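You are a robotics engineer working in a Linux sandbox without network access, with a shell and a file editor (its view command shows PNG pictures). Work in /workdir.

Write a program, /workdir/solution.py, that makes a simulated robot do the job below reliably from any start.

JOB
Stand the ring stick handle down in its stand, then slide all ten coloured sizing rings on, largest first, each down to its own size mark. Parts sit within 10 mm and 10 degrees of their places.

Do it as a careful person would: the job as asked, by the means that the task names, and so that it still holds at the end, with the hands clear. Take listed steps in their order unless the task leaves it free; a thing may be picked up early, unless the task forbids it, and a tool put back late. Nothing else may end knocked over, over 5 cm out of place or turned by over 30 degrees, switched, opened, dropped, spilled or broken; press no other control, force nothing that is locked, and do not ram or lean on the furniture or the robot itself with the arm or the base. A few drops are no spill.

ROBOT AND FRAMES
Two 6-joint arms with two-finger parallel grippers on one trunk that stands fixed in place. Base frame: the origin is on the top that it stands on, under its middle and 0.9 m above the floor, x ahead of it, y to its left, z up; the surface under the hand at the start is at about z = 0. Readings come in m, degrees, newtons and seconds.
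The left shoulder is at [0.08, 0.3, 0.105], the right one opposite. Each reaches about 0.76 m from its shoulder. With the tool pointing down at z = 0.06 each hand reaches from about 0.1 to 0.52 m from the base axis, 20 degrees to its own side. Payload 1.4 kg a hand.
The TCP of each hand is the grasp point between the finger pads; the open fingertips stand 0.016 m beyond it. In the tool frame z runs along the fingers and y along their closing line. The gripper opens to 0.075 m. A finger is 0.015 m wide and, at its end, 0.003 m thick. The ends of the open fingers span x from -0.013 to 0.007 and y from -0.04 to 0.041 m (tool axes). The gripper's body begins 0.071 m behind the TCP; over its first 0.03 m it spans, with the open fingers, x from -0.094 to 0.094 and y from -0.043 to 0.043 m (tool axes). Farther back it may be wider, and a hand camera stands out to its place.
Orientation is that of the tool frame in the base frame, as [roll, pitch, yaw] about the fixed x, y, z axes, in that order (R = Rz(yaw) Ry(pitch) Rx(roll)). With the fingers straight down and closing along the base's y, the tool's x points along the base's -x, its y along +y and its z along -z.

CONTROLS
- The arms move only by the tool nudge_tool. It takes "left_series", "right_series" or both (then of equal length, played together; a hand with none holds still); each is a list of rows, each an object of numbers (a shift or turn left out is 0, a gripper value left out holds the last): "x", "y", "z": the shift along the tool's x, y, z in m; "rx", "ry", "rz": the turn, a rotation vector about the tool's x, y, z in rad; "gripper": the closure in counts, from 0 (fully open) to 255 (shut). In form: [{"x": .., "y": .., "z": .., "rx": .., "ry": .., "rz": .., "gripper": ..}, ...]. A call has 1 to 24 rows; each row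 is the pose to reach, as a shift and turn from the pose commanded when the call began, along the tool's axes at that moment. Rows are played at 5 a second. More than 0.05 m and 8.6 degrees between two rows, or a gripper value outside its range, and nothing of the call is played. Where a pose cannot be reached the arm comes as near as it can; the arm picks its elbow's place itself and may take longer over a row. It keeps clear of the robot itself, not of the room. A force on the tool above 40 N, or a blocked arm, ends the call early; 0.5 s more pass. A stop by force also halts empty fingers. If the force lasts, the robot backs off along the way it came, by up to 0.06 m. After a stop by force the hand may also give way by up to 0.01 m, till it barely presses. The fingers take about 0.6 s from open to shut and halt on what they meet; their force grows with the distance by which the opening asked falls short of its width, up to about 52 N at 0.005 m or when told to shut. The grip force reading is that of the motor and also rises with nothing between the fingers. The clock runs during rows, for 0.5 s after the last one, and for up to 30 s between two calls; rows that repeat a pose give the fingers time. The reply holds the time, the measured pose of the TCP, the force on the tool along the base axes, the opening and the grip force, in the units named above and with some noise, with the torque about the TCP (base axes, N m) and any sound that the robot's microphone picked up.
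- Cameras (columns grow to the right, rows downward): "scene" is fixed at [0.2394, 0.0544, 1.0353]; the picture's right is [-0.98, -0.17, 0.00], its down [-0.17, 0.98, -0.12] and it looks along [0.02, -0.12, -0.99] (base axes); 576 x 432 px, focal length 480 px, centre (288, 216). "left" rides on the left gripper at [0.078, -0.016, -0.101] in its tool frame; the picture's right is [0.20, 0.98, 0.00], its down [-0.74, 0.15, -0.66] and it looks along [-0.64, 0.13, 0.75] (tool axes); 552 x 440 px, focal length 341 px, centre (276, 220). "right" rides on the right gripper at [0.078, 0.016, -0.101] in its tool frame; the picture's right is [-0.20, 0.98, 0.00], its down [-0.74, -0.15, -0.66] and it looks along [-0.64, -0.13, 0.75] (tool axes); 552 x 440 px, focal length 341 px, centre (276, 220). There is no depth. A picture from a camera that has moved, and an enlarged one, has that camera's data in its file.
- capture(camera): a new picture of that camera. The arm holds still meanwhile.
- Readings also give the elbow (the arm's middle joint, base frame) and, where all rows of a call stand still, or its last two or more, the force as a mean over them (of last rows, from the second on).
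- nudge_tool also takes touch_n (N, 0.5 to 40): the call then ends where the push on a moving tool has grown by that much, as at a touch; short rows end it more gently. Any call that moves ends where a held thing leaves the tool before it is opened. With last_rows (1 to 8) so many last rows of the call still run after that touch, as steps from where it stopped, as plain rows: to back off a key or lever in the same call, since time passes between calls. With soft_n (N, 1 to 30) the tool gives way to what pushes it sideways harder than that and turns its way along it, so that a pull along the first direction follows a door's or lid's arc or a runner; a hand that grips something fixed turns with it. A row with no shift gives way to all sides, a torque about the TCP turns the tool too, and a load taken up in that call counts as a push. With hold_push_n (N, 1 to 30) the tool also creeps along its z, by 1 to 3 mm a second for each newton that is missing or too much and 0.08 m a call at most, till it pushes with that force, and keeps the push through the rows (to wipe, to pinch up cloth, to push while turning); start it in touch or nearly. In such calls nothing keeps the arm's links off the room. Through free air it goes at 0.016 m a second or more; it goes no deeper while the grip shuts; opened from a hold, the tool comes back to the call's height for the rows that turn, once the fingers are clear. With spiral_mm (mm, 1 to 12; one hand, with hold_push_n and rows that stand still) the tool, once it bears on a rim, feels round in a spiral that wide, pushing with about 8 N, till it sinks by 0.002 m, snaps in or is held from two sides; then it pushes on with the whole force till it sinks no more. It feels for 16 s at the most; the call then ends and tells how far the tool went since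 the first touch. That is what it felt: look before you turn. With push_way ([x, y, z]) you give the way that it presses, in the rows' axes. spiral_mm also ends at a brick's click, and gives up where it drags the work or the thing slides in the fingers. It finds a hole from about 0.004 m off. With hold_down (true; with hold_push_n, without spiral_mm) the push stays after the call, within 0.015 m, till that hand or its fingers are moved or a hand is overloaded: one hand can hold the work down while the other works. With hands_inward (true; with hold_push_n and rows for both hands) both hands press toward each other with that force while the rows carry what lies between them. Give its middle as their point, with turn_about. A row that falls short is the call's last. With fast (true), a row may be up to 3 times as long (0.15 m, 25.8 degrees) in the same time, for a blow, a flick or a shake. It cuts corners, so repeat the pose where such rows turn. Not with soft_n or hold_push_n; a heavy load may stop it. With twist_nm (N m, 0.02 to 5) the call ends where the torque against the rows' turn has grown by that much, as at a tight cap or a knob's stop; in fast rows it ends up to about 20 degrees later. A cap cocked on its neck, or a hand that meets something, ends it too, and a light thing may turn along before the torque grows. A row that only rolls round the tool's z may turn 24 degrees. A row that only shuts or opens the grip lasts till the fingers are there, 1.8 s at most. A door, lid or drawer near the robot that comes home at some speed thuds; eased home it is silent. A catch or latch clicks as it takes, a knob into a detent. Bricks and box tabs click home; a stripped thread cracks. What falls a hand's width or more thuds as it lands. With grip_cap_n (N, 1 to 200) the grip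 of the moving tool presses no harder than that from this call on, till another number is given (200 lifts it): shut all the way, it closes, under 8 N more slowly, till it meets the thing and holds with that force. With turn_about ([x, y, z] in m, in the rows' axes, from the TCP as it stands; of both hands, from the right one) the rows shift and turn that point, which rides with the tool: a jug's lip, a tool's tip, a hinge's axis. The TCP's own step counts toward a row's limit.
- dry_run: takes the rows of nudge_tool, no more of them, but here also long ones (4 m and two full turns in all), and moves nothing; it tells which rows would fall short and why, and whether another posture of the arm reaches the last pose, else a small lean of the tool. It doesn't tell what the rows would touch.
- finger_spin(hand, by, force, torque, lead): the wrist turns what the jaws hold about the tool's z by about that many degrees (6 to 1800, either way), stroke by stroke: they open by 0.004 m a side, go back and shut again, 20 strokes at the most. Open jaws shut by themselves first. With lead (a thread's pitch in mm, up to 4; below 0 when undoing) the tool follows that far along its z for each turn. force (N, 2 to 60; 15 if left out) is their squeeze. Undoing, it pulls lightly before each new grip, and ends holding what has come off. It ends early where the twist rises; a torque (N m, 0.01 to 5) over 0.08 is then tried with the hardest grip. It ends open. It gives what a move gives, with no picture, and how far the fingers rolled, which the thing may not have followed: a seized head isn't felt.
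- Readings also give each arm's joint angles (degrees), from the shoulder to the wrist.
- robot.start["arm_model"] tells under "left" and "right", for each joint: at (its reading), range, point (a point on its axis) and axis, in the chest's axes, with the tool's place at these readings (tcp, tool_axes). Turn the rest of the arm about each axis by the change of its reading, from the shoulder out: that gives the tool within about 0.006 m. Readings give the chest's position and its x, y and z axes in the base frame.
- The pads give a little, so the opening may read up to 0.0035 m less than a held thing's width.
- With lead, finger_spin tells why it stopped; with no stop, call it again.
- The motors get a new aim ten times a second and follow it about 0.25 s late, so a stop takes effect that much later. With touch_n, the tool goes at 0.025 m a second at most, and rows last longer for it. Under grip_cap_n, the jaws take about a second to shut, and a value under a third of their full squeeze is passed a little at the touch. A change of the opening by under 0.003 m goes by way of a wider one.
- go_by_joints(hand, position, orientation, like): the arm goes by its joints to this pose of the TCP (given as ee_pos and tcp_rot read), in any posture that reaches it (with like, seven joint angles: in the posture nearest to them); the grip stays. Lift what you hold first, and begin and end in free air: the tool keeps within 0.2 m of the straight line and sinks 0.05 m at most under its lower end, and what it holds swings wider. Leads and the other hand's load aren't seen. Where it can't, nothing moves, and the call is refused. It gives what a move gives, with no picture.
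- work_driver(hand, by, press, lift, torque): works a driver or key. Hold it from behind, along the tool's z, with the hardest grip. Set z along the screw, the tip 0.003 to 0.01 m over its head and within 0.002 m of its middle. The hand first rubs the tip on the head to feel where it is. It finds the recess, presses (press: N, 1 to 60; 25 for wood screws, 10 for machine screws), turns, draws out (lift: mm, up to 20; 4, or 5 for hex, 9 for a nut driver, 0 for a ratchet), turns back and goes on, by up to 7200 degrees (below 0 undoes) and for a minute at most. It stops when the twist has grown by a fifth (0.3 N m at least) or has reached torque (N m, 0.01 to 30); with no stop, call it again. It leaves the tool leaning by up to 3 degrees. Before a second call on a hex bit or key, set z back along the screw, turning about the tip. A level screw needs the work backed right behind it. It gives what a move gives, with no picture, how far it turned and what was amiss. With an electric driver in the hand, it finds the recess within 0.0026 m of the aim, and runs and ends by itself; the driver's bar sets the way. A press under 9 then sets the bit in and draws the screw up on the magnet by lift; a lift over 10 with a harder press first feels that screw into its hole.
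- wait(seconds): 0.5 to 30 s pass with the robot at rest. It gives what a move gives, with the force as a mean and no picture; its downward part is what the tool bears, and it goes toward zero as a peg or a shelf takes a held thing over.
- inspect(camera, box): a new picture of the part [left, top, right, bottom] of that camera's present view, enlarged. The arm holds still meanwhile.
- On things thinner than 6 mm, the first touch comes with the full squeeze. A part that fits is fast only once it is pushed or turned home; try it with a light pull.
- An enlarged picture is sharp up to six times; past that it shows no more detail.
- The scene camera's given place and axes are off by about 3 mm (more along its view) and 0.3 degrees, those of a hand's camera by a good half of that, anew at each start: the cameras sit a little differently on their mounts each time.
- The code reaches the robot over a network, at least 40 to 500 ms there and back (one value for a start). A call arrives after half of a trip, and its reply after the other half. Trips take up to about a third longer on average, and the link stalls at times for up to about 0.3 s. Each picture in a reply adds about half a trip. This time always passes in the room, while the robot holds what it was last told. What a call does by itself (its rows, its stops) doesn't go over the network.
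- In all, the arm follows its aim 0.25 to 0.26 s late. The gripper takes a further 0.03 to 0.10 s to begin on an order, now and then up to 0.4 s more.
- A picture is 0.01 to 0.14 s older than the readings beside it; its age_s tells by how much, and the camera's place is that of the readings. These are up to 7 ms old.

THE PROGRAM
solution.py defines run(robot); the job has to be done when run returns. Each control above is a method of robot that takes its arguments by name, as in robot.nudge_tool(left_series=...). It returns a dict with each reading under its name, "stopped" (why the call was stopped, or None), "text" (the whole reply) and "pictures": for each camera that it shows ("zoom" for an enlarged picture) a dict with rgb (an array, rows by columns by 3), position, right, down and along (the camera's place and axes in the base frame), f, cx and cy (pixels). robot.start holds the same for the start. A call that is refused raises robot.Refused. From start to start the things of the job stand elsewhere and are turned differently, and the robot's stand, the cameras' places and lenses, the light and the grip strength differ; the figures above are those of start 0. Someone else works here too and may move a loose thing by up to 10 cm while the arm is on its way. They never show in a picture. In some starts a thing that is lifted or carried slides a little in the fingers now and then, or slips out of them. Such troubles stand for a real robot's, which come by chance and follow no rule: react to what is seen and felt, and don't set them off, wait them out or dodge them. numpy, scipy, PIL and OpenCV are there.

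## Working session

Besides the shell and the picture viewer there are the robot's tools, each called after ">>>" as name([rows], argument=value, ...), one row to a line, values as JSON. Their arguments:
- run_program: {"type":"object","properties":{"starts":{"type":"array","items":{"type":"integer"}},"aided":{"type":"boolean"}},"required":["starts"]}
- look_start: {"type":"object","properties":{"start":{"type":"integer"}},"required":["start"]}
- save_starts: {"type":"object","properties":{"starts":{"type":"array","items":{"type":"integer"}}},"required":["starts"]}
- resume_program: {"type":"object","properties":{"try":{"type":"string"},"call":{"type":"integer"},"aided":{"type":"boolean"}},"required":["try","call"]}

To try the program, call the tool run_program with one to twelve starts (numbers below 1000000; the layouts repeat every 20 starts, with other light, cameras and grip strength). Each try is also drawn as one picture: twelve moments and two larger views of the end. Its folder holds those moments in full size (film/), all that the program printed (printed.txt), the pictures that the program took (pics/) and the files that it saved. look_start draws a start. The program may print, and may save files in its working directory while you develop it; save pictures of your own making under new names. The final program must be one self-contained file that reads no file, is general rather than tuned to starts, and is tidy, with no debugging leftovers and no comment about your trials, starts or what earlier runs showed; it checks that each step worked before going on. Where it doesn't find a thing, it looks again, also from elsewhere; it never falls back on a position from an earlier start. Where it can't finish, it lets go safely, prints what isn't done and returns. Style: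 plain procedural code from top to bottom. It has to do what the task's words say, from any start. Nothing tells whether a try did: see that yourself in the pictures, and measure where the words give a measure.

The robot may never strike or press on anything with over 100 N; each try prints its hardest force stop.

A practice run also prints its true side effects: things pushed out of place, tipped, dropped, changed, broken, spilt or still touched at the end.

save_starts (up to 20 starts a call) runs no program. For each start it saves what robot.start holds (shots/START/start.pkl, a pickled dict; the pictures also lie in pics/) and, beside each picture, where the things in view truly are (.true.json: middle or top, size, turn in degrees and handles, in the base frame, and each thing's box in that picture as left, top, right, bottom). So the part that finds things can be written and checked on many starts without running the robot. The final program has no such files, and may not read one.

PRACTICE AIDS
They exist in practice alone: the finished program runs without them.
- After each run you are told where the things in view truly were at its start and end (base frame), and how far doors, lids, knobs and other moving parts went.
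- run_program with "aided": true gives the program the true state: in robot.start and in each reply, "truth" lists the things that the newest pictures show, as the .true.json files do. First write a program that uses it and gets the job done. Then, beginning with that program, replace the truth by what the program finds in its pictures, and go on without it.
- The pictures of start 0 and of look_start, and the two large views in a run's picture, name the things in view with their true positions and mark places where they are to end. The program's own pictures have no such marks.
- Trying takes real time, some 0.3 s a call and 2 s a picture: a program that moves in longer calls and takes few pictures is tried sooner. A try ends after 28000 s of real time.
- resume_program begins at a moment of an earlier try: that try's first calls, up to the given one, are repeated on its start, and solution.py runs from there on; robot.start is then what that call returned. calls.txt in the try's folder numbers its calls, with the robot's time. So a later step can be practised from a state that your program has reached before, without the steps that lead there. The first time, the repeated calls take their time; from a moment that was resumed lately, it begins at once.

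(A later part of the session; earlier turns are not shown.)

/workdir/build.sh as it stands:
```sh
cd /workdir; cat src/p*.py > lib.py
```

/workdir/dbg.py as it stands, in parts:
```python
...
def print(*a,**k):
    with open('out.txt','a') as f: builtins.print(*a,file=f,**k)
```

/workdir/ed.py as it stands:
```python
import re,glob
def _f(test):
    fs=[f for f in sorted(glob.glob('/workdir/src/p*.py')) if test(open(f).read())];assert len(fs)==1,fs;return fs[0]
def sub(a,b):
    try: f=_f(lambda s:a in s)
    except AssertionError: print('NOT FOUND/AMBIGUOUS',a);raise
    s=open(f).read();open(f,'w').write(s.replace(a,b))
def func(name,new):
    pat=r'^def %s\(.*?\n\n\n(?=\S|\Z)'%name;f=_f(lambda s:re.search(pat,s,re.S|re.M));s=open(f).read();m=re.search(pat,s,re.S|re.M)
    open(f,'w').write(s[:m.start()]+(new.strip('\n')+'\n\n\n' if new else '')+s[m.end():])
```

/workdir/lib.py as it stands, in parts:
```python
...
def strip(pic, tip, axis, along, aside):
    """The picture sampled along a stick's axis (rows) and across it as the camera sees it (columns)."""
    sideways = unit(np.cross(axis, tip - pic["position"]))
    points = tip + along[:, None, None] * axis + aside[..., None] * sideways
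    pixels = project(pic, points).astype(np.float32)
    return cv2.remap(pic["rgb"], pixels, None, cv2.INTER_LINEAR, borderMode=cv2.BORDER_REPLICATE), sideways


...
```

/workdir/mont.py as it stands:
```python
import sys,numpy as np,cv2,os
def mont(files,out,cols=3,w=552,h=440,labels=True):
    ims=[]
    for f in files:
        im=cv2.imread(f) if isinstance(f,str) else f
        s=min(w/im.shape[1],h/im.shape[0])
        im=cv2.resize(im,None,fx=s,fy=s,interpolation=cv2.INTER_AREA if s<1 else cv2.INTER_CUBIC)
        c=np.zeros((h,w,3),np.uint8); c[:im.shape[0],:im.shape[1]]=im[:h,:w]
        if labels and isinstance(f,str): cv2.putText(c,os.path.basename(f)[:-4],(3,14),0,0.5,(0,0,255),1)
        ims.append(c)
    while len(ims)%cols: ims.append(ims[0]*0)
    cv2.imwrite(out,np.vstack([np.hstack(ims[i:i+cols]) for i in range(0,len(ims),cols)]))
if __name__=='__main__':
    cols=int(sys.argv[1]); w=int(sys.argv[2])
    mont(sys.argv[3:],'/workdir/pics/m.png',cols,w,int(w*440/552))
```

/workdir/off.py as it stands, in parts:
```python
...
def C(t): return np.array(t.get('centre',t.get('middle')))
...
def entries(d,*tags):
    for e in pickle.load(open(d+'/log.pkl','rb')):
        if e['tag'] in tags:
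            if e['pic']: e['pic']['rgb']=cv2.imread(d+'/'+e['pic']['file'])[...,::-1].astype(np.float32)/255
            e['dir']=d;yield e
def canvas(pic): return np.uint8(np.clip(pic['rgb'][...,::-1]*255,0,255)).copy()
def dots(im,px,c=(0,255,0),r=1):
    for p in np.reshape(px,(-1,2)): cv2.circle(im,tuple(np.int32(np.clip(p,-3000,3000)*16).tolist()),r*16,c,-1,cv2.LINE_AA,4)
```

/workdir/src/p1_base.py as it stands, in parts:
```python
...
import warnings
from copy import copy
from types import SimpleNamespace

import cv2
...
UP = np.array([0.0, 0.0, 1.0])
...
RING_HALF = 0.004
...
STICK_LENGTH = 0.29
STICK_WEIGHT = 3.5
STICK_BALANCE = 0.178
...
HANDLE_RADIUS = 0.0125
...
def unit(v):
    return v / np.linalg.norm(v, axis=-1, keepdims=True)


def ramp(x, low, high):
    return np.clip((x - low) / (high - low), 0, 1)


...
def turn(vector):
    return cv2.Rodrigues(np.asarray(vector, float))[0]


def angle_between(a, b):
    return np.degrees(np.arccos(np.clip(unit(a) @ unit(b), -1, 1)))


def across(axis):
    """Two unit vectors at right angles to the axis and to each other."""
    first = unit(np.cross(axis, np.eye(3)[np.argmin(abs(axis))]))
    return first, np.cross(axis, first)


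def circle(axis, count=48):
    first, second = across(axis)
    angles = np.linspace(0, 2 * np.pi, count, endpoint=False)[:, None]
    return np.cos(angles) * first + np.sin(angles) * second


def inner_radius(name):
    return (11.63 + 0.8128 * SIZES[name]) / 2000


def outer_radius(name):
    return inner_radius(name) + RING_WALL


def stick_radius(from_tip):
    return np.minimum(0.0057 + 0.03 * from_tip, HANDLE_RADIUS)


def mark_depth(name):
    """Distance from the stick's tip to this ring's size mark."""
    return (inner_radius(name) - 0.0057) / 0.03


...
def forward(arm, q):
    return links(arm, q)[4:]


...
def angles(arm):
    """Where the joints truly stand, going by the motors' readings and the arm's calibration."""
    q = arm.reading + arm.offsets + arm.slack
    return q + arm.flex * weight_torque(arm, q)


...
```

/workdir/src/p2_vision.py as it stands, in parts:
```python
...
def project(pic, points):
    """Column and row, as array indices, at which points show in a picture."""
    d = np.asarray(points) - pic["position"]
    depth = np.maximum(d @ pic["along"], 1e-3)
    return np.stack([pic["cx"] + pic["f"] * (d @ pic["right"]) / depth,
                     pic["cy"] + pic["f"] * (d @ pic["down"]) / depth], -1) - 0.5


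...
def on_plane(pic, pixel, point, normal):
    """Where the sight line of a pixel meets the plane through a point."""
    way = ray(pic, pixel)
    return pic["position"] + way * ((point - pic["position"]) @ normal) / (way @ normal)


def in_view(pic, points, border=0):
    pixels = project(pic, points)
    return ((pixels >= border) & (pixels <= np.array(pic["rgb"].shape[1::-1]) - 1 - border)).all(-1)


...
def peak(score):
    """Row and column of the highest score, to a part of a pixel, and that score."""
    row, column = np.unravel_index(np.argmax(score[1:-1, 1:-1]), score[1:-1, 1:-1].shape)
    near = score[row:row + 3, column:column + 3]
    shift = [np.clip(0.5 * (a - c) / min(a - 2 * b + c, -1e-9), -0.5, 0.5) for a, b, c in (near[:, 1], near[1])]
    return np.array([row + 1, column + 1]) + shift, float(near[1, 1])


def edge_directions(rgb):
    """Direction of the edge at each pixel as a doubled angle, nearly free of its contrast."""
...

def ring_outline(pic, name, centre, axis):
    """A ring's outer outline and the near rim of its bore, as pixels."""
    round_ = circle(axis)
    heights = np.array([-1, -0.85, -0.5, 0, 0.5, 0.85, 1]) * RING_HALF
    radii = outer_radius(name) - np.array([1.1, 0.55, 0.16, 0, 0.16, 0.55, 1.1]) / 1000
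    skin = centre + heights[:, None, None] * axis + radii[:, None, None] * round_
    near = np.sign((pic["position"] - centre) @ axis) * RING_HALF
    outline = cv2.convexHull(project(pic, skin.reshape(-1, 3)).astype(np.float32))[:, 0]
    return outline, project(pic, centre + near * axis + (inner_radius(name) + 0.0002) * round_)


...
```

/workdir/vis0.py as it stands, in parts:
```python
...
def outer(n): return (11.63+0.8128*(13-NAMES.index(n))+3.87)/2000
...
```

View /workdir/pics/m.png

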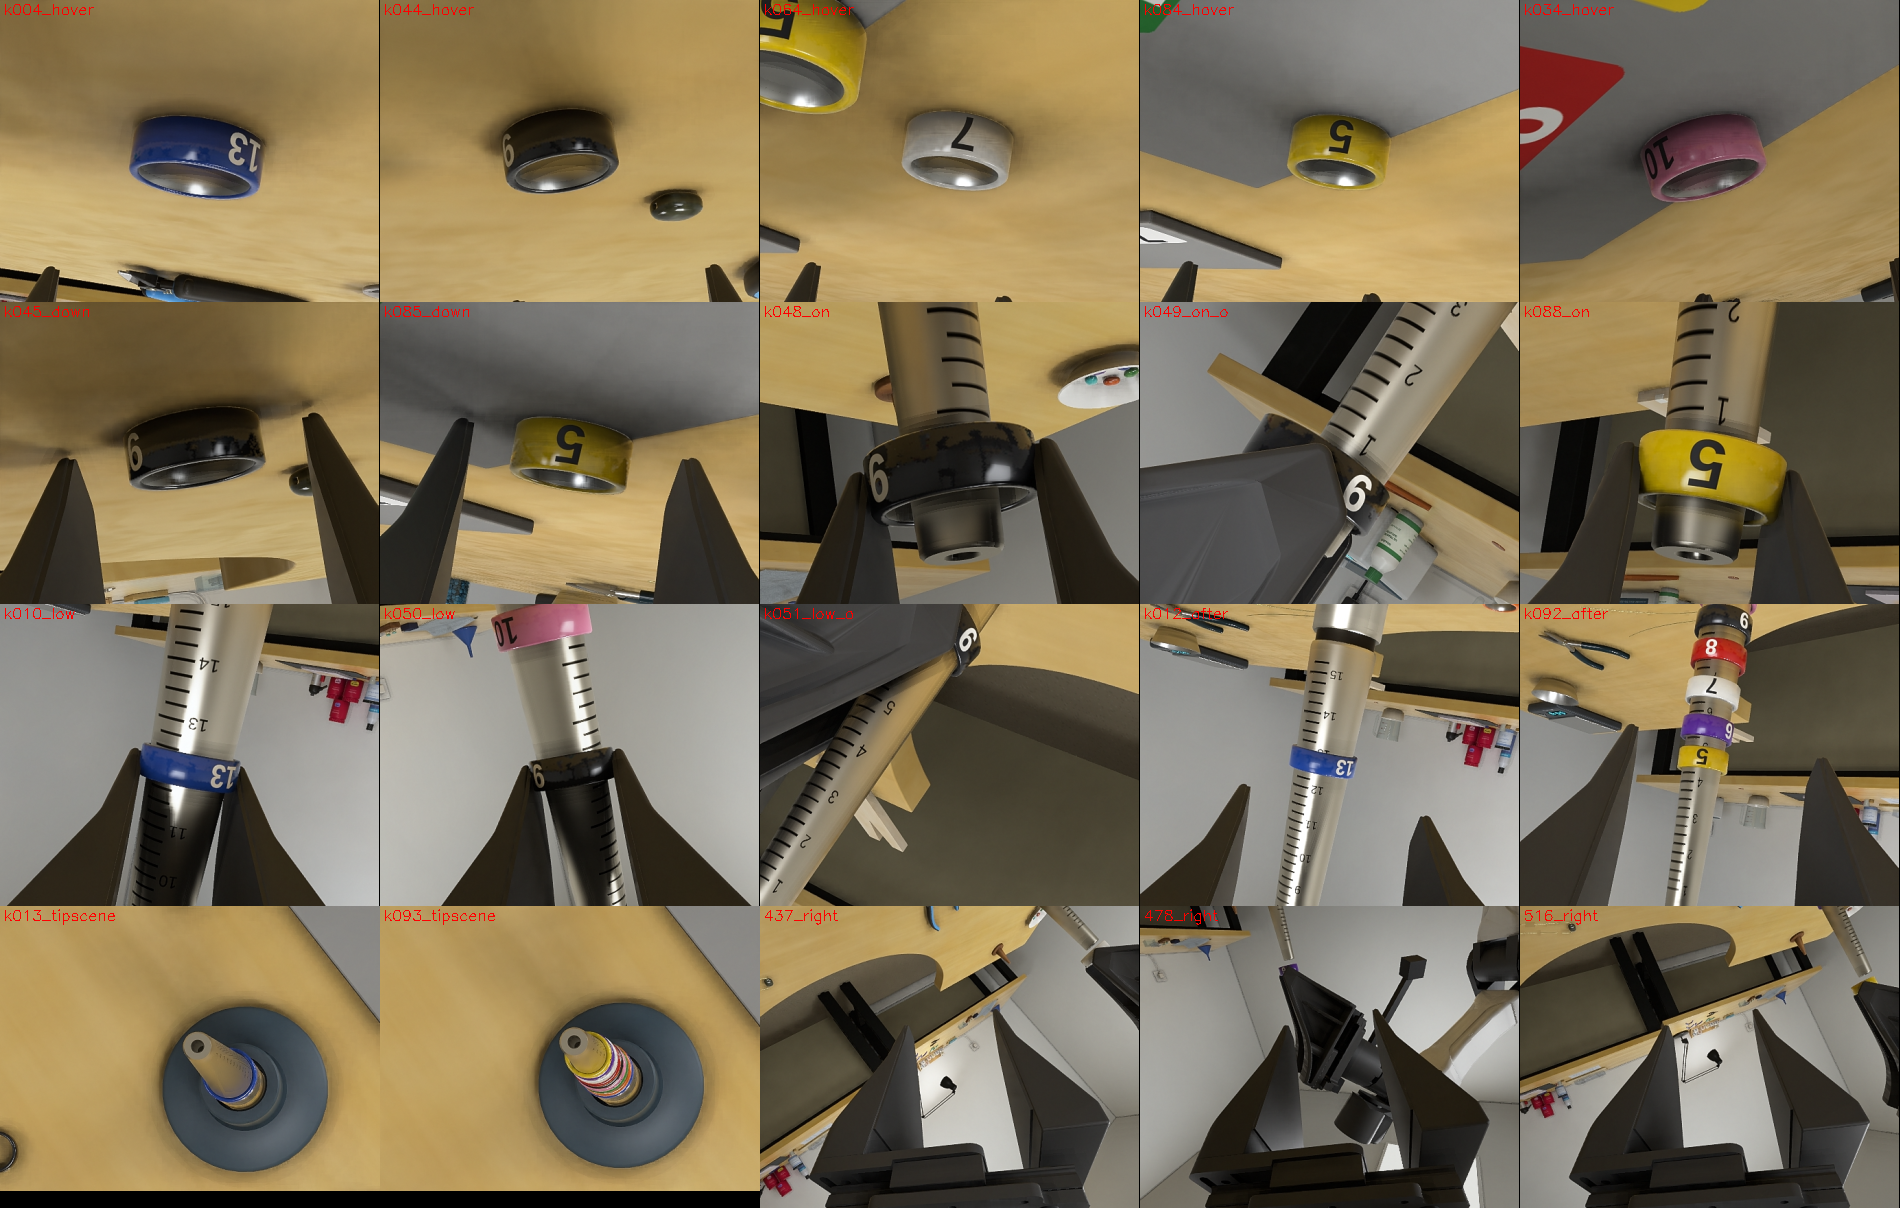

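```bash
cd /workdir; cat > t.py <<'E'
from off import *
ims=[]
E=list(entries('runs/017_start3','over_o','over'))
for e in [E[i] for i in (7,15,17,14,8,12)]:
    pic=e['pic'];p=e['p']
    rgb,_=strip(pic,p,-UP,np.arange(-.012,.03,.00007),np.arange(-.021,.021,.00007))
    im=canvas(dict(rgb=rgb))
    for k in range(0,600,int(1/.07*7)): cv2.line(im,(0,k),(8,k),(0,0,255));cv2.line(im,(k,0),(k,8),(0,0,255))
    ims.append(im);print(pic['position']-p,pic['f'])
mont.mont(ims,'pics/m.png',3,600,600)
E
python3 t.py
```

```text
[-0.203  0.177  0.008] 2045.8
[-0.16  -0.213  0.005] 2027.4
[-0.162 -0.209  0.011] 2045.8
[-0.101  0.09   0.025] 1500.3
[-0.095 -0.095  0.029] 1485.4
[-0.101  0.089  0.026] 1500.3
```

View /workdir/pics/m.png

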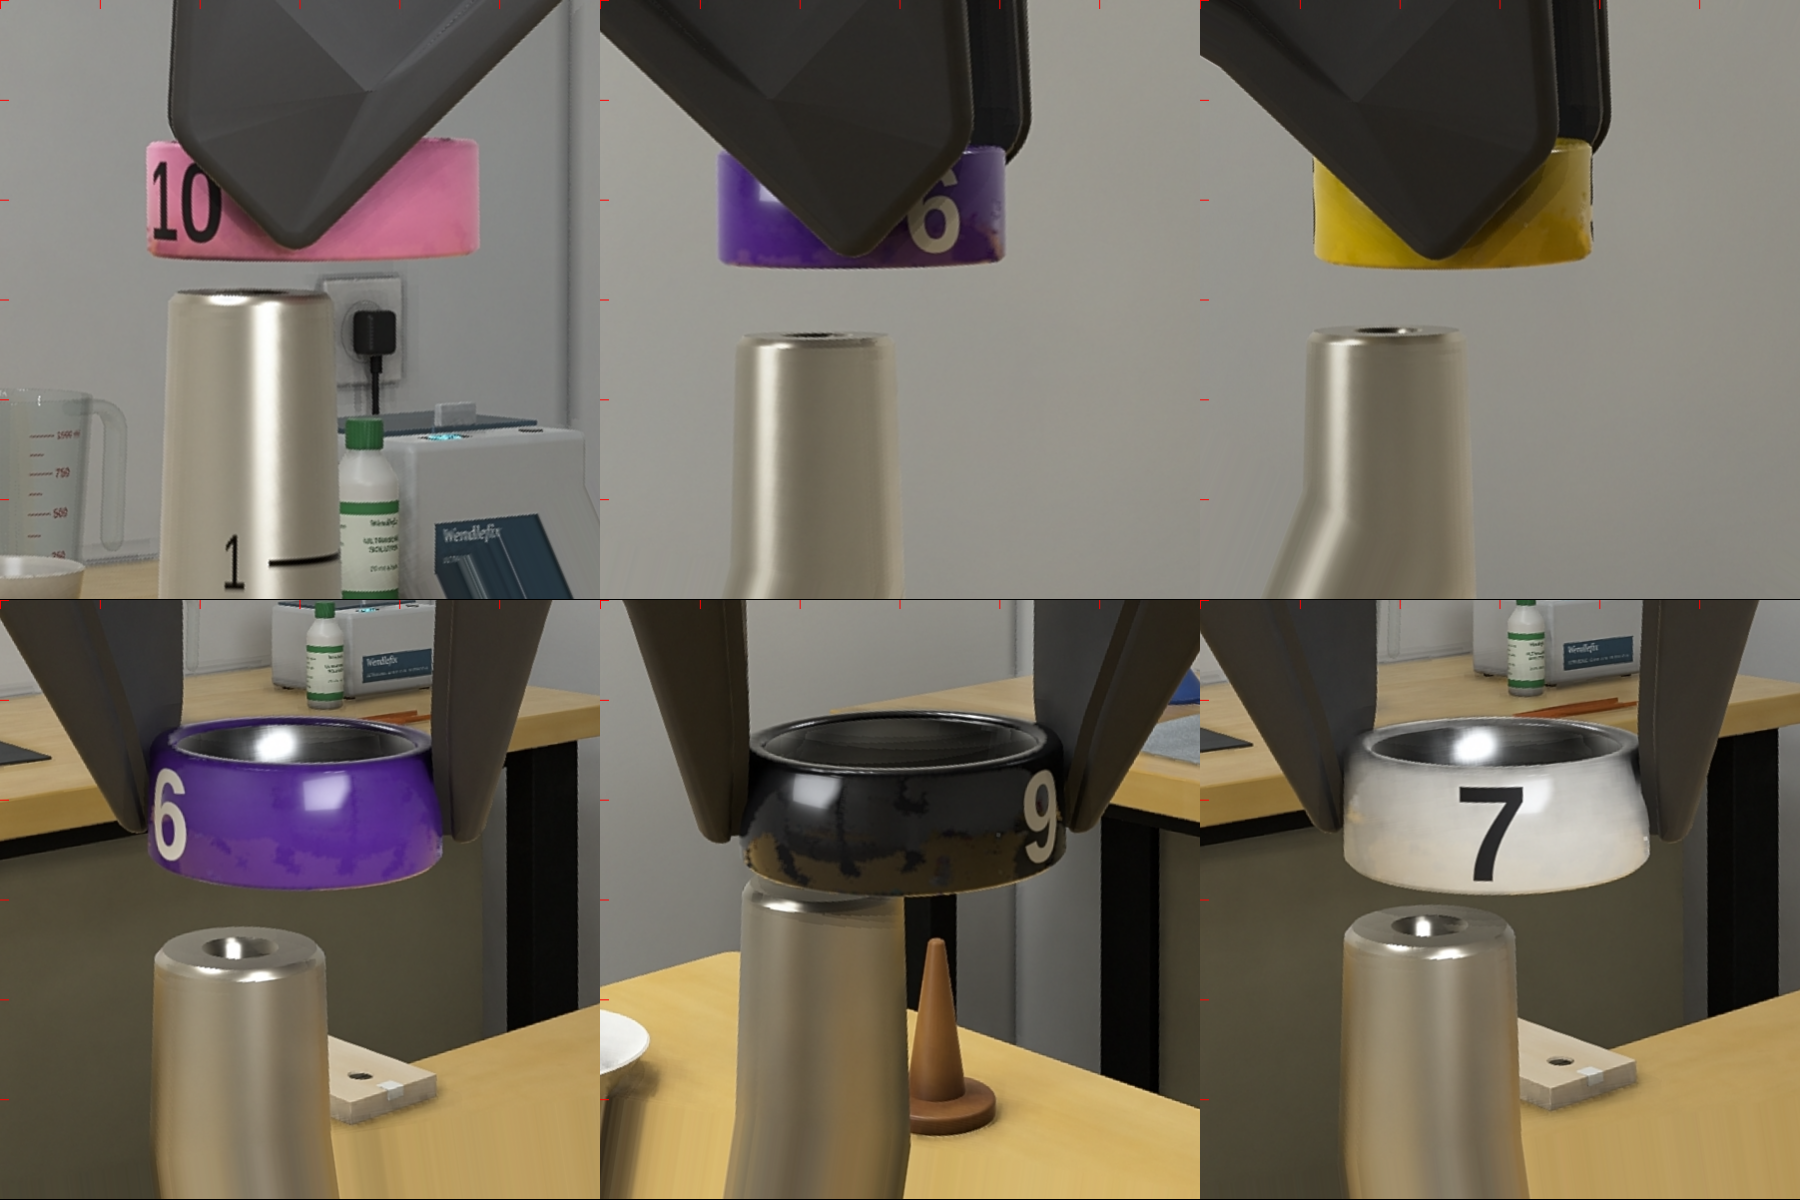

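```bash
cd /workdir; python3 - <<'E'
from ed import *
func('ring_outline','''def ring_outline(pic, name, centre, axis):
    """A ring's outer outline and the near rim of its bore, as pixels."""
    near = np.sign((pic["position"] - centre) @ axis) * RING_HALF * axis
    skin = np.vstack([centre + end + outer_radius(name) * circle(axis) for end in (near, -near)])
    outline = cv2.convexHull(project(pic, skin).astype(np.float32))[:, 0]
    return outline, project(pic, centre + near + (inner_radius(name) + 0.0002) * circle(axis))
''')
open('src/p2_vision.py','a').write('''def arc(pic, centre, axis, radius, first, last, count):
    """Points of a circle between two bearings, in degrees from the side that faces the camera."""
    toward = unit(np.cross(axis, np.cross(pic["position"] - centre, axis)))
    bearings = np.radians(np.linspace(first, last, count))[:, None]
    return centre + radius * (np.cos(bearings) * toward + np.sin(bearings) * np.cross(axis, toward))


def flanks(pic, ends, radii, count):
    """The two straight edges that a cone shows between two points of its axis."""
    axis = unit(ends[1] - ends[0])
    bearing = np.degrees(np.arccos(min(radii[0] / np.linalg.norm(np.cross(pic["position"] - ends[0], axis)), 1)))
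    corners = [arc(pic, end, axis, radius, -bearing, bearing, 2) for end, radius in zip(ends, radii)]
    return list(np.linspace(*corners, count, axis=1))


def ring_lines(pic, centre, axis, name):
    """The edges that a ring shows from the side."""
    axis, radius = axis * np.sign((pic["position"] - centre) @ axis), outer_radius(name)
    near, far = centre + RING_HALF * axis, centre - RING_HALF * axis
    return [arc(pic, far, axis, radius - 0.0002, -75, 75, 30), arc(pic, near, axis, radius - 0.0002, 100, 260, 30),
            arc(pic, near, axis, inner_radius(name) + 0.0003, 0, 351, 40),
            *flanks(pic, (centre - 0.0033 * axis, centre + 0.0033 * axis), (radius, radius), 12)]


def tip_lines(pic, tip, axis):
    """The edges that the upper end of the stick shows from the side and a little above."""
    depths = np.array([0.001, 0.025])
    return [arc(pic, tip, axis, 0.0051, 95, 265, 24), arc(pic, tip, axis, 0.0025, 0, 337, 16),
            *flanks(pic, tip - depths[:, None] * axis, stick_radius(depths), 36)]


def traced(pic, lines):
    """The pixels of some lines, and the direction across the line at each."""
    pixels = [project(pic, line) for line in lines]
    tangents = np.vstack([np.gradient(each, axis=0) for each in pixels]) + 1e-9
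    return np.vstack(pixels), unit(tangents)[:, ::-1] * [1, -1]


def seek_outline(pic, shape, centre, axes, reach):
    """Which of these axes, and which place within reach across the view, puts a shape's lines on edges."""
    scale = pic["f"] / ((centre - pic["position"]) @ pic["along"])
    shrink = min(3500 / scale, 1)
    edges = edge_directions(cv2.resize(pic["rgb"], None, fx=shrink, fy=shrink, interpolation=cv2.INTER_AREA) * 2)
    size, tries = (2 * int(reach * scale * shrink) + 3,) * 2, []
    for axis in axes:
        pixels, normals = traced(pic, shape(pic, centre, axis))
        scores = 0
        for pixel, (right, down) in zip((pixels + 0.5) * shrink - 0.5, normals):
            first, second = (cv2.getRectSubPix(part, size, tuple(pixel)) for part in edges)
            scores += np.maximum(first * (down ** 2 - right ** 2) + second * 2 * down * right, 0) ** 2
        place, score = peak(scores)
        pixel = project(pic, centre) + (place[::-1] - size[0] // 2) / shrink
        tries.append((score, on_plane(pic, pixel, centre, centre - pic["position"]), axis))
    return max(tries, key=lambda each: each[0])[1:]


def fit_outline(pic, shape, centre, axes, reach):
    """The place and axis of a shape whose size is known, and the share of its lines that lies on edges."""
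    centre, axis = seek_outline(pic, shape, centre, axes, reach)
    scale = pic["f"] / ((centre - pic["position"]) @ pic["along"])
    rgb, leans = cv2.GaussianBlur(pic["rgb"], (0, 0), 1), np.array(across(axis))

    def placed(unknowns):
        return centre + 0.004 * unknowns[:3], unit(axis + 0.06 * unknowns[3:] @ leans)

    def misfit(unknowns, found, normals, weights):
        off = np.sum((project(pic, np.vstack(shape(pic, *placed(unknowns)))) - found) * normals, 1) * weights
        return np.concatenate([2 * np.sign(off) * np.sqrt(np.log1p(off ** 2)), unknowns])

    unknowns = np.zeros(5)
    for span in np.maximum(np.array([0.0009, 0.0006, 0.0004, 0.0003]) * scale, 3):
        pixels, normals = traced(pic, shape(pic, *placed(unknowns)))
        steps = np.arange(-span, span, 0.25)
        shades = cv2.remap(rgb, np.float32(pixels[:, None] + steps[:, None] * normals[:, None]), None, cv2.INTER_CUBIC,
                           borderMode=cv2.BORDER_REPLICATE)
        contrast = np.linalg.norm(np.gradient(cv2.blur(shades, (5, 1), borderType=cv2.BORDER_REPLICATE), axis=1), axis=2) * 4
        nearest = steps[np.argmax(contrast * (1 - 0.6 * (steps / span) ** 2), 1)]
        sure = ramp(contrast.max(1), 0.006, 0.025) * in_view(pic, np.vstack(shape(pic, *placed(unknowns))), span)
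        unknowns = least_squares(misfit, unknowns, args=(pixels + nearest[:, None] * normals, normals, 4 * sure / span),
                                 max_nfev=8).x
    return *placed(unknowns), np.mean(sure * (abs(nearest) < span / 2.5))


''')
sub("return np.minimum(0.0057 + 0.03 * from_tip, HANDLE_RADIUS)","return np.minimum(TIP_RADIUS + TAPER * from_tip, HANDLE_RADIUS)")
sub("return (inner_radius(name) - 0.0057) / 0.03","return (inner_radius(name) - TIP_RADIUS) / TAPER")
sub("STICK_WEIGHT = 3.5","TIP_RADIUS = 0.00568\nTAPER = 0.03\nSTICK_WEIGHT = 3.5")
sub("from copy import copy\n","from copy import copy\nfrom functools import partial\n")
E
sh build.sh; cat > t.py <<'E'
from off import *
ims=[]
E=list(entries('runs/017_start3','over_o','over'))
def tri(a,pa,b,pb):
    M=[np.eye(3)-np.outer(w,w) for w in (unit(pa-a['position']),unit(pb-b['position']))]
    return np.linalg.solve(sum(M),M[0]@pa+M[1]@pb)
for e,o in zip(E[::2],E[1::2]):
    res=[];arm=[a for a in e['arms'] if a.hand==e['hand']][0];y=forward(arm,angles(arm))[1][:,1]
    for x in (e,o):
        pic=x['pic'];t=time.time()
        sh=partial(ring_lines,name=e['name'])
        if x is o: sh=lambda *a:[l for i,l in enumerate(ring_lines(*a,name=e['name'])) if i in(0,3,4)]
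        c,ax,s=fit_outline(pic,sh,e['p'],[turn(np.radians(a)*y)@UP for a in range(-20,21,4)] if x is e else [res[0][1]],.005)
        tp,tax,ts=fit_outline(pic,tip_lines,e['tip'],[UP],.009);t=time.time()-t
        im=canvas(pic);dots(im,project(pic,np.vstack(sh(pic,c,ax))));dots(im,project(pic,np.vstack(tip_lines(pic,tp,tax))),(0,0,255));ims.append(im)
        res.append((c,ax,s,tp,tax,ts))
    c=tri(e['pic'],res[0][0],o['pic'],res[1][0]);tp=tri(e['pic'],res[0][3],o['pic'],res[1][3]);w=unit(c-e['pic']['position'])
    T=e['truth'];tr=C(T[e['name']+' sizing ring'])-C(T['ring stick'])-.145*UP
    print('%-7s'%e['name'],'own',(res[0][0]-res[0][3])*1e3,'tri',(c-tp)*1e3,'true',tr*1e3,'depth err %.2f (%.2f %.2f)'%(((res[0][0]-res[0][3])-(c-tp))@w*1e3,(res[0][0]-c)@w*1e3,(res[0][3]-tp)@w*1e3),np.round([res[0][2],res[0][5],res[1][2],res[1][5],angle_between(res[0][1],UP),angle_between(res[0][4],UP),t],2))
mont.mont([ims[i] for i in (0,1,6,7,8,9,12,13,16,17,14,4)],'pics/m.png',4,480,383)
E
OMP_NUM_THREADS=1 python3 t.py
```

```text
blue    own [ 1.267 -5.809  6.727] tri [-2.739 -2.488  6.368] true [ 0. -5.  8.] depth err 5.01 (2.93 -2.07) [0.7  0.65 1.   0.66 1.08 1.15 0.15]
orange  own [ 2.048 -6.211  7.873] tri [-2.145 -2.81   7.162] true [ 0. -4.  9.] depth err 5.13 (1.87 -3.26) [0.75 0.66 0.98 0.58 0.45 0.31 0.16]
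green   own [ 2.295 -7.931  8.279] tri [-2.017 -4.032  7.058] true [ 0. -7. 10.] depth err 5.44 (1.74 -3.70) [0.7  0.66 0.72 0.52 1.01 0.19 0.15]
pink    own [ 3.897 -5.724  7.642] tri [ 2.523 -7.082  6.127] true [ 2. -8.  7.] depth err 1.54 (0.58 -0.95) [ 0.76  0.59  1.    0.9   1.37 10.15  0.13]
black   own [ 5.132 -2.802  7.522] tri [ 2.12  -5.809  7.749] true [ 2. -5.  7.] depth err 4.20 (2.24 -1.96) [0.72 0.55 1.   0.88 1.1  3.68 0.14]
red     own [ 3.956 -2.013 10.073] tri [ 1.242 -4.89  11.266] true [ 1. -4. 12.] depth err 4.12 (2.16 -1.96) [0.72 0.64 1.   0.76 0.76 0.34 0.15]
white   own [ 2.139 -7.717  6.927] tri [-0.04  -5.735  7.971] true [ 0. -6.  8.] depth err 3.10 (2.51 -0.58) [0.74 0.69 0.94 0.67 0.52 0.31 0.16]
purple  own [ 3.939 -8.642  8.23 ] tri [-1.84  -3.854  7.226] true [ 1. -5. 10.] depth err 7.15 (4.66 -2.50) [0.73 0.65 0.98 0.56 0.93 0.53 0.13]
yellow  own [ 3.589 -8.228  8.688] tri [-0.811 -4.653  7.547] true [ 1. -6. 10.] depth err 5.32 (4.06 -1.27) [0.72 0.66 0.96 0.47 1.99 0.23 0.15]
```

View /workdir/pics/m.png

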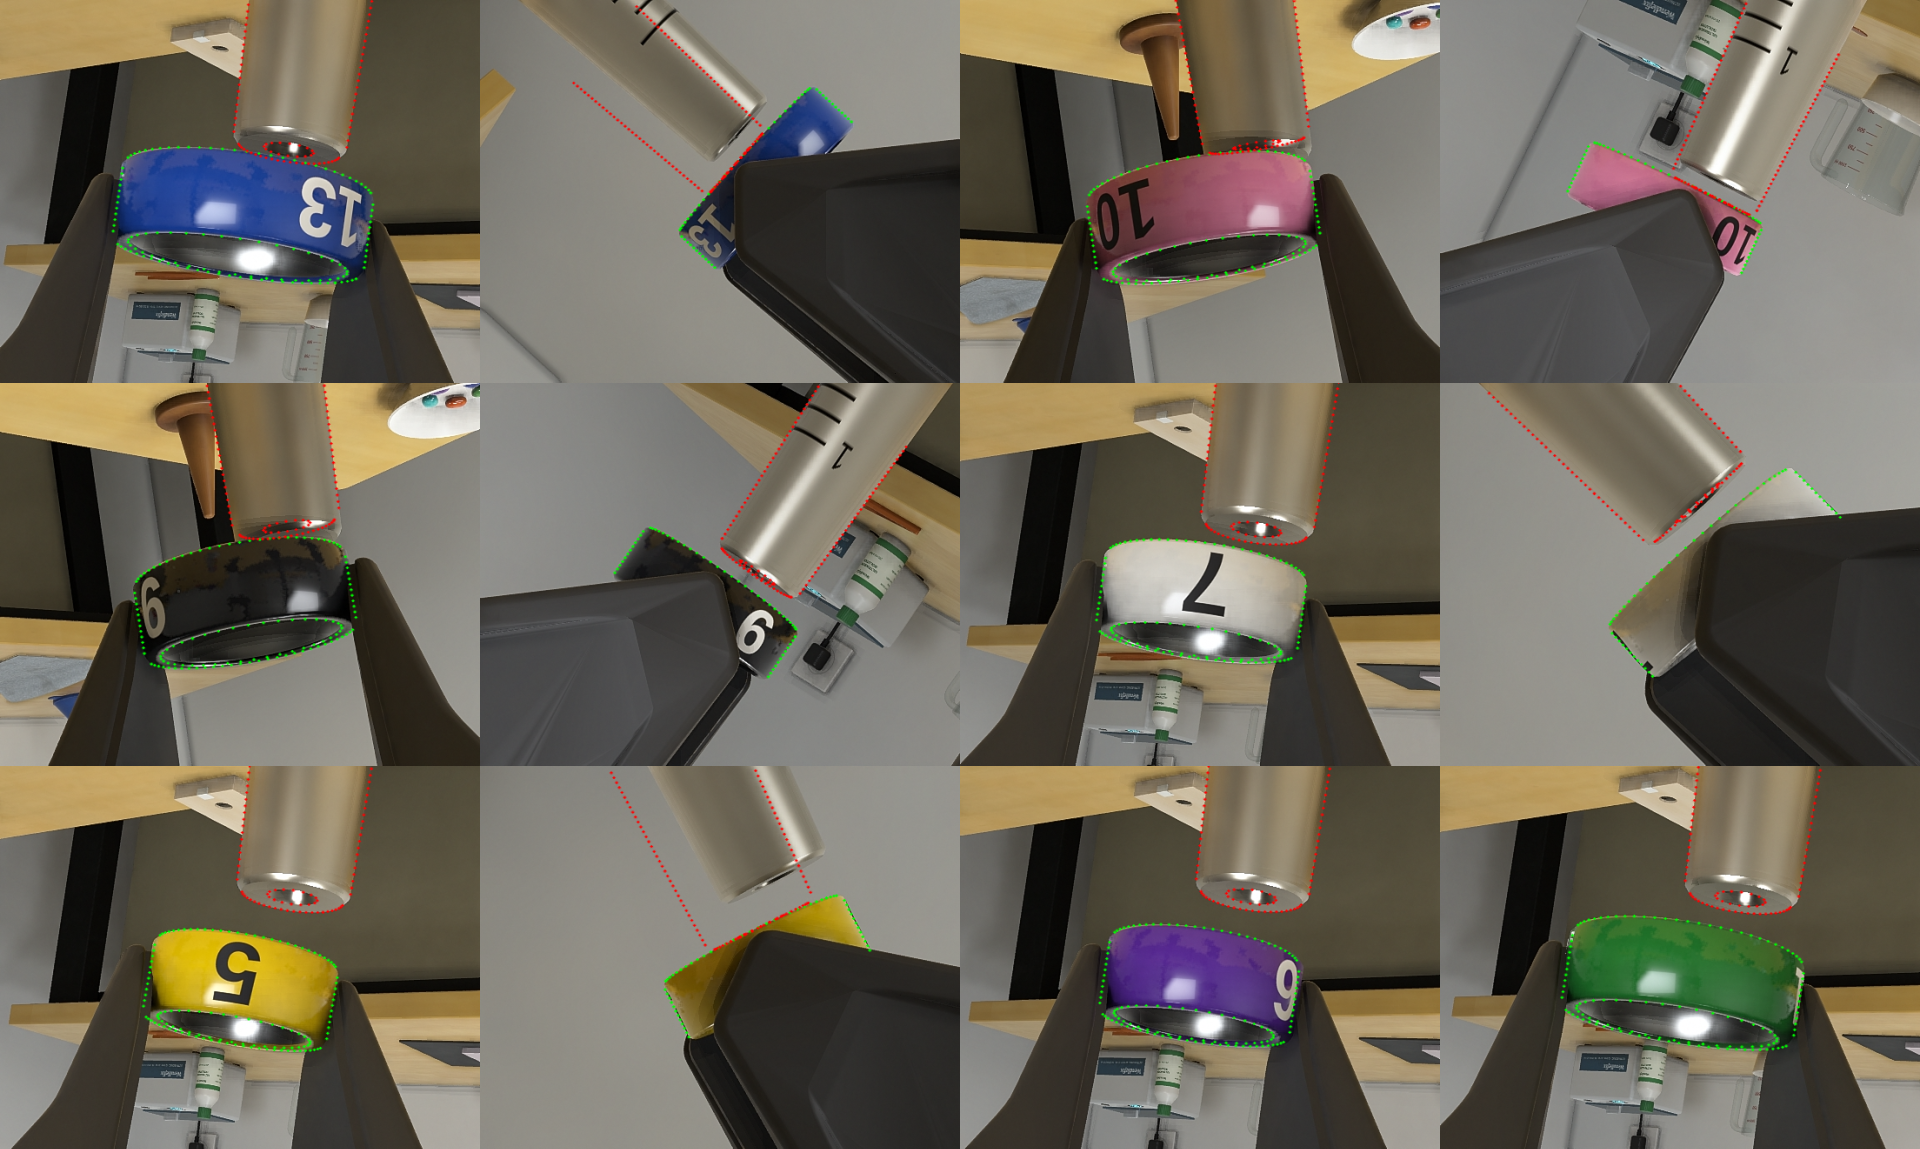

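```bash
cd /workdir; cat > g1.py <<'E'
from off import *
def tri(a,pa,b,pb):
    M=[np.eye(3)-np.outer(w,w) for w in (unit(pa-a['position']),unit(pb-b['position']))]
    return np.linalg.solve(sum(M),M[0]@pa+M[1]@pb)
def sides(pic,c,ax,along,rad,span=.0012):
    "edge offsets of both flanks, by signed averaging"
    out=[];st=np.arange(-span,span,.00002)
    for s in(-1,1):
        best=None
        for sl in np.arange(-.02,.0201,.002):
            rgb,side=strip(pic,c,ax,along,s*rad[:,None]+st+sl*(along-along.mean())[:,None])
            g=np.linalg.norm(np.gradient(cv2.GaussianBlur(rgb.mean(0)[None],(0,0),3)[0]-cv2.GaussianBlur(rgb.mean(0)[None],(0,0),12,borderType=1)[0],axis=0),axis=1)
            if best is None or g.max()>best[0]: best=g.max(),st[np.argmax(g)]
        out.append(best[1])
    return c+side*np.mean(out),(out[1]-out[0])/2
if __name__=='__main__':
  E=list(entries('runs/017_start3','over_o','over'));ims=[]
  for e,o in zip(E[::2],E[1::2]):
    arm=[a for a in e['arms'] if a.hand==e['hand']][0];y=forward(arm,angles(arm))[1][:,1];pic=e['pic'];po=o['pic'];n=e['name'];R=outer_radius(n)
    c,ax,s=fit_outline(pic,partial(ring_lines,name=n),e['p'],[turn(np.radians(a)*y)@UP for a in range(-20,21,4)],.005)
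    co=fit_outline(po,lambda *a:[l for i,l in enumerate(ring_lines(*a,name=n)) if i in(0,3,4)],e['p'],[ax],.005)[0]
    c=tri(pic,c,po,co);al=np.linspace(-.0033,.001,10);co,dr=sides(po,on_plane(po,project(po,co),c,c-po['position']),ax,al,R+0*al,.0006)
    T=e['truth'];tr=C(T[n+' sizing ring'])-C(T['ring stick'])-.145*UP
    tp=fit_outline(pic,tip_lines,c-tr,[UP],.002)[0]
    al=np.linspace(.002,.012,30);to,drt=sides(po,co-tr,-UP,al,stick_radius(al),.0014)
    tp=tri(pic,tp,po,to);t2,drt2=sides(pic,tp,-UP,al,stick_radius(al))
    print('%-7s'%n,(c-tp)*1e3,tr*1e3,'dR obs %.3f  dtip obs %.3f own %.3f'%(dr*1e3,drt*1e3,drt2*1e3),((c-forward(arm,angles(arm))[0])@forward(arm,angles(arm))[1])*1e3)
    c=on_plane(pic,project(pic,fit_outline(pic,partial(ring_lines,name=n),e['p'],[ax],.005)[0]),c,c-pic['position'])
    rgb,_=strip(pic,c,-ax,np.arange(-.008,.008,.00005),np.arange(-.015,.015,.00005));im=canvas(dict(rgb=rgb))
    for r,col in((R,(0,0,255)),(inner_radius(n),(0,255,0))):
        for s in(-1,1): im[::4,int(round((s*r+.015)/.00005))]=col
    ims.append(im)
  mont.mont(ims,'pics/m.png',3,600,320)
E
OMP_NUM_THREADS=1 python3 g1.py
```

```text
blue    [-0.595 -4.106  7.631] [ 0. -5.  8.] dR obs -0.120  dtip obs -0.260 own -0.010 [ 8.362 -0.152 10.957]
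orange  [-0.417 -4.042  8.854] [ 0. -4.  9.] dR obs -0.140  dtip obs -1.100 own 0.060 [ 7.143  0.083 12.259]
green   [-0.18  -5.777  9.595] [ 0. -7. 10.] dR obs -0.110  dtip obs 0.050 own 0.110 [ 7.29  0.3  13.59]
pink    [ 2.439 -7.247  7.595] [ 2. -8.  7.] dR obs -0.130  dtip obs 0.240 own 0.050 [ 5.556 -0.239 13.753]
black   [ 2.124 -5.813  7.74 ] [ 2. -5.  7.] dR obs -0.130  dtip obs -0.010 own 0.020 [ 4.538 -0.236 14.032]
red     [ 1.226 -4.945 11.503] [ 1. -4. 12.] dR obs -0.130  dtip obs 0.040 own 0.080 [ 6.547 -0.092 14.3  ]
white   [-0.031 -5.769  7.783] [ 0. -6.  8.] dR obs 0.020  dtip obs 0.020 own 0.020 [ 6.782 -0.037 12.659]
purple  [ 0.079 -5.193  9.692] [ 1. -5. 10.] dR obs -0.130  dtip obs -0.030 own 0.030 [ 6.795 -0.211 12.619]
yellow  [ 1.186 -6.003  9.655] [ 1. -6. 10.] dR obs -0.020  dtip obs 0.050 own -0.020 [ 6.852 -0.122 11.861]
```

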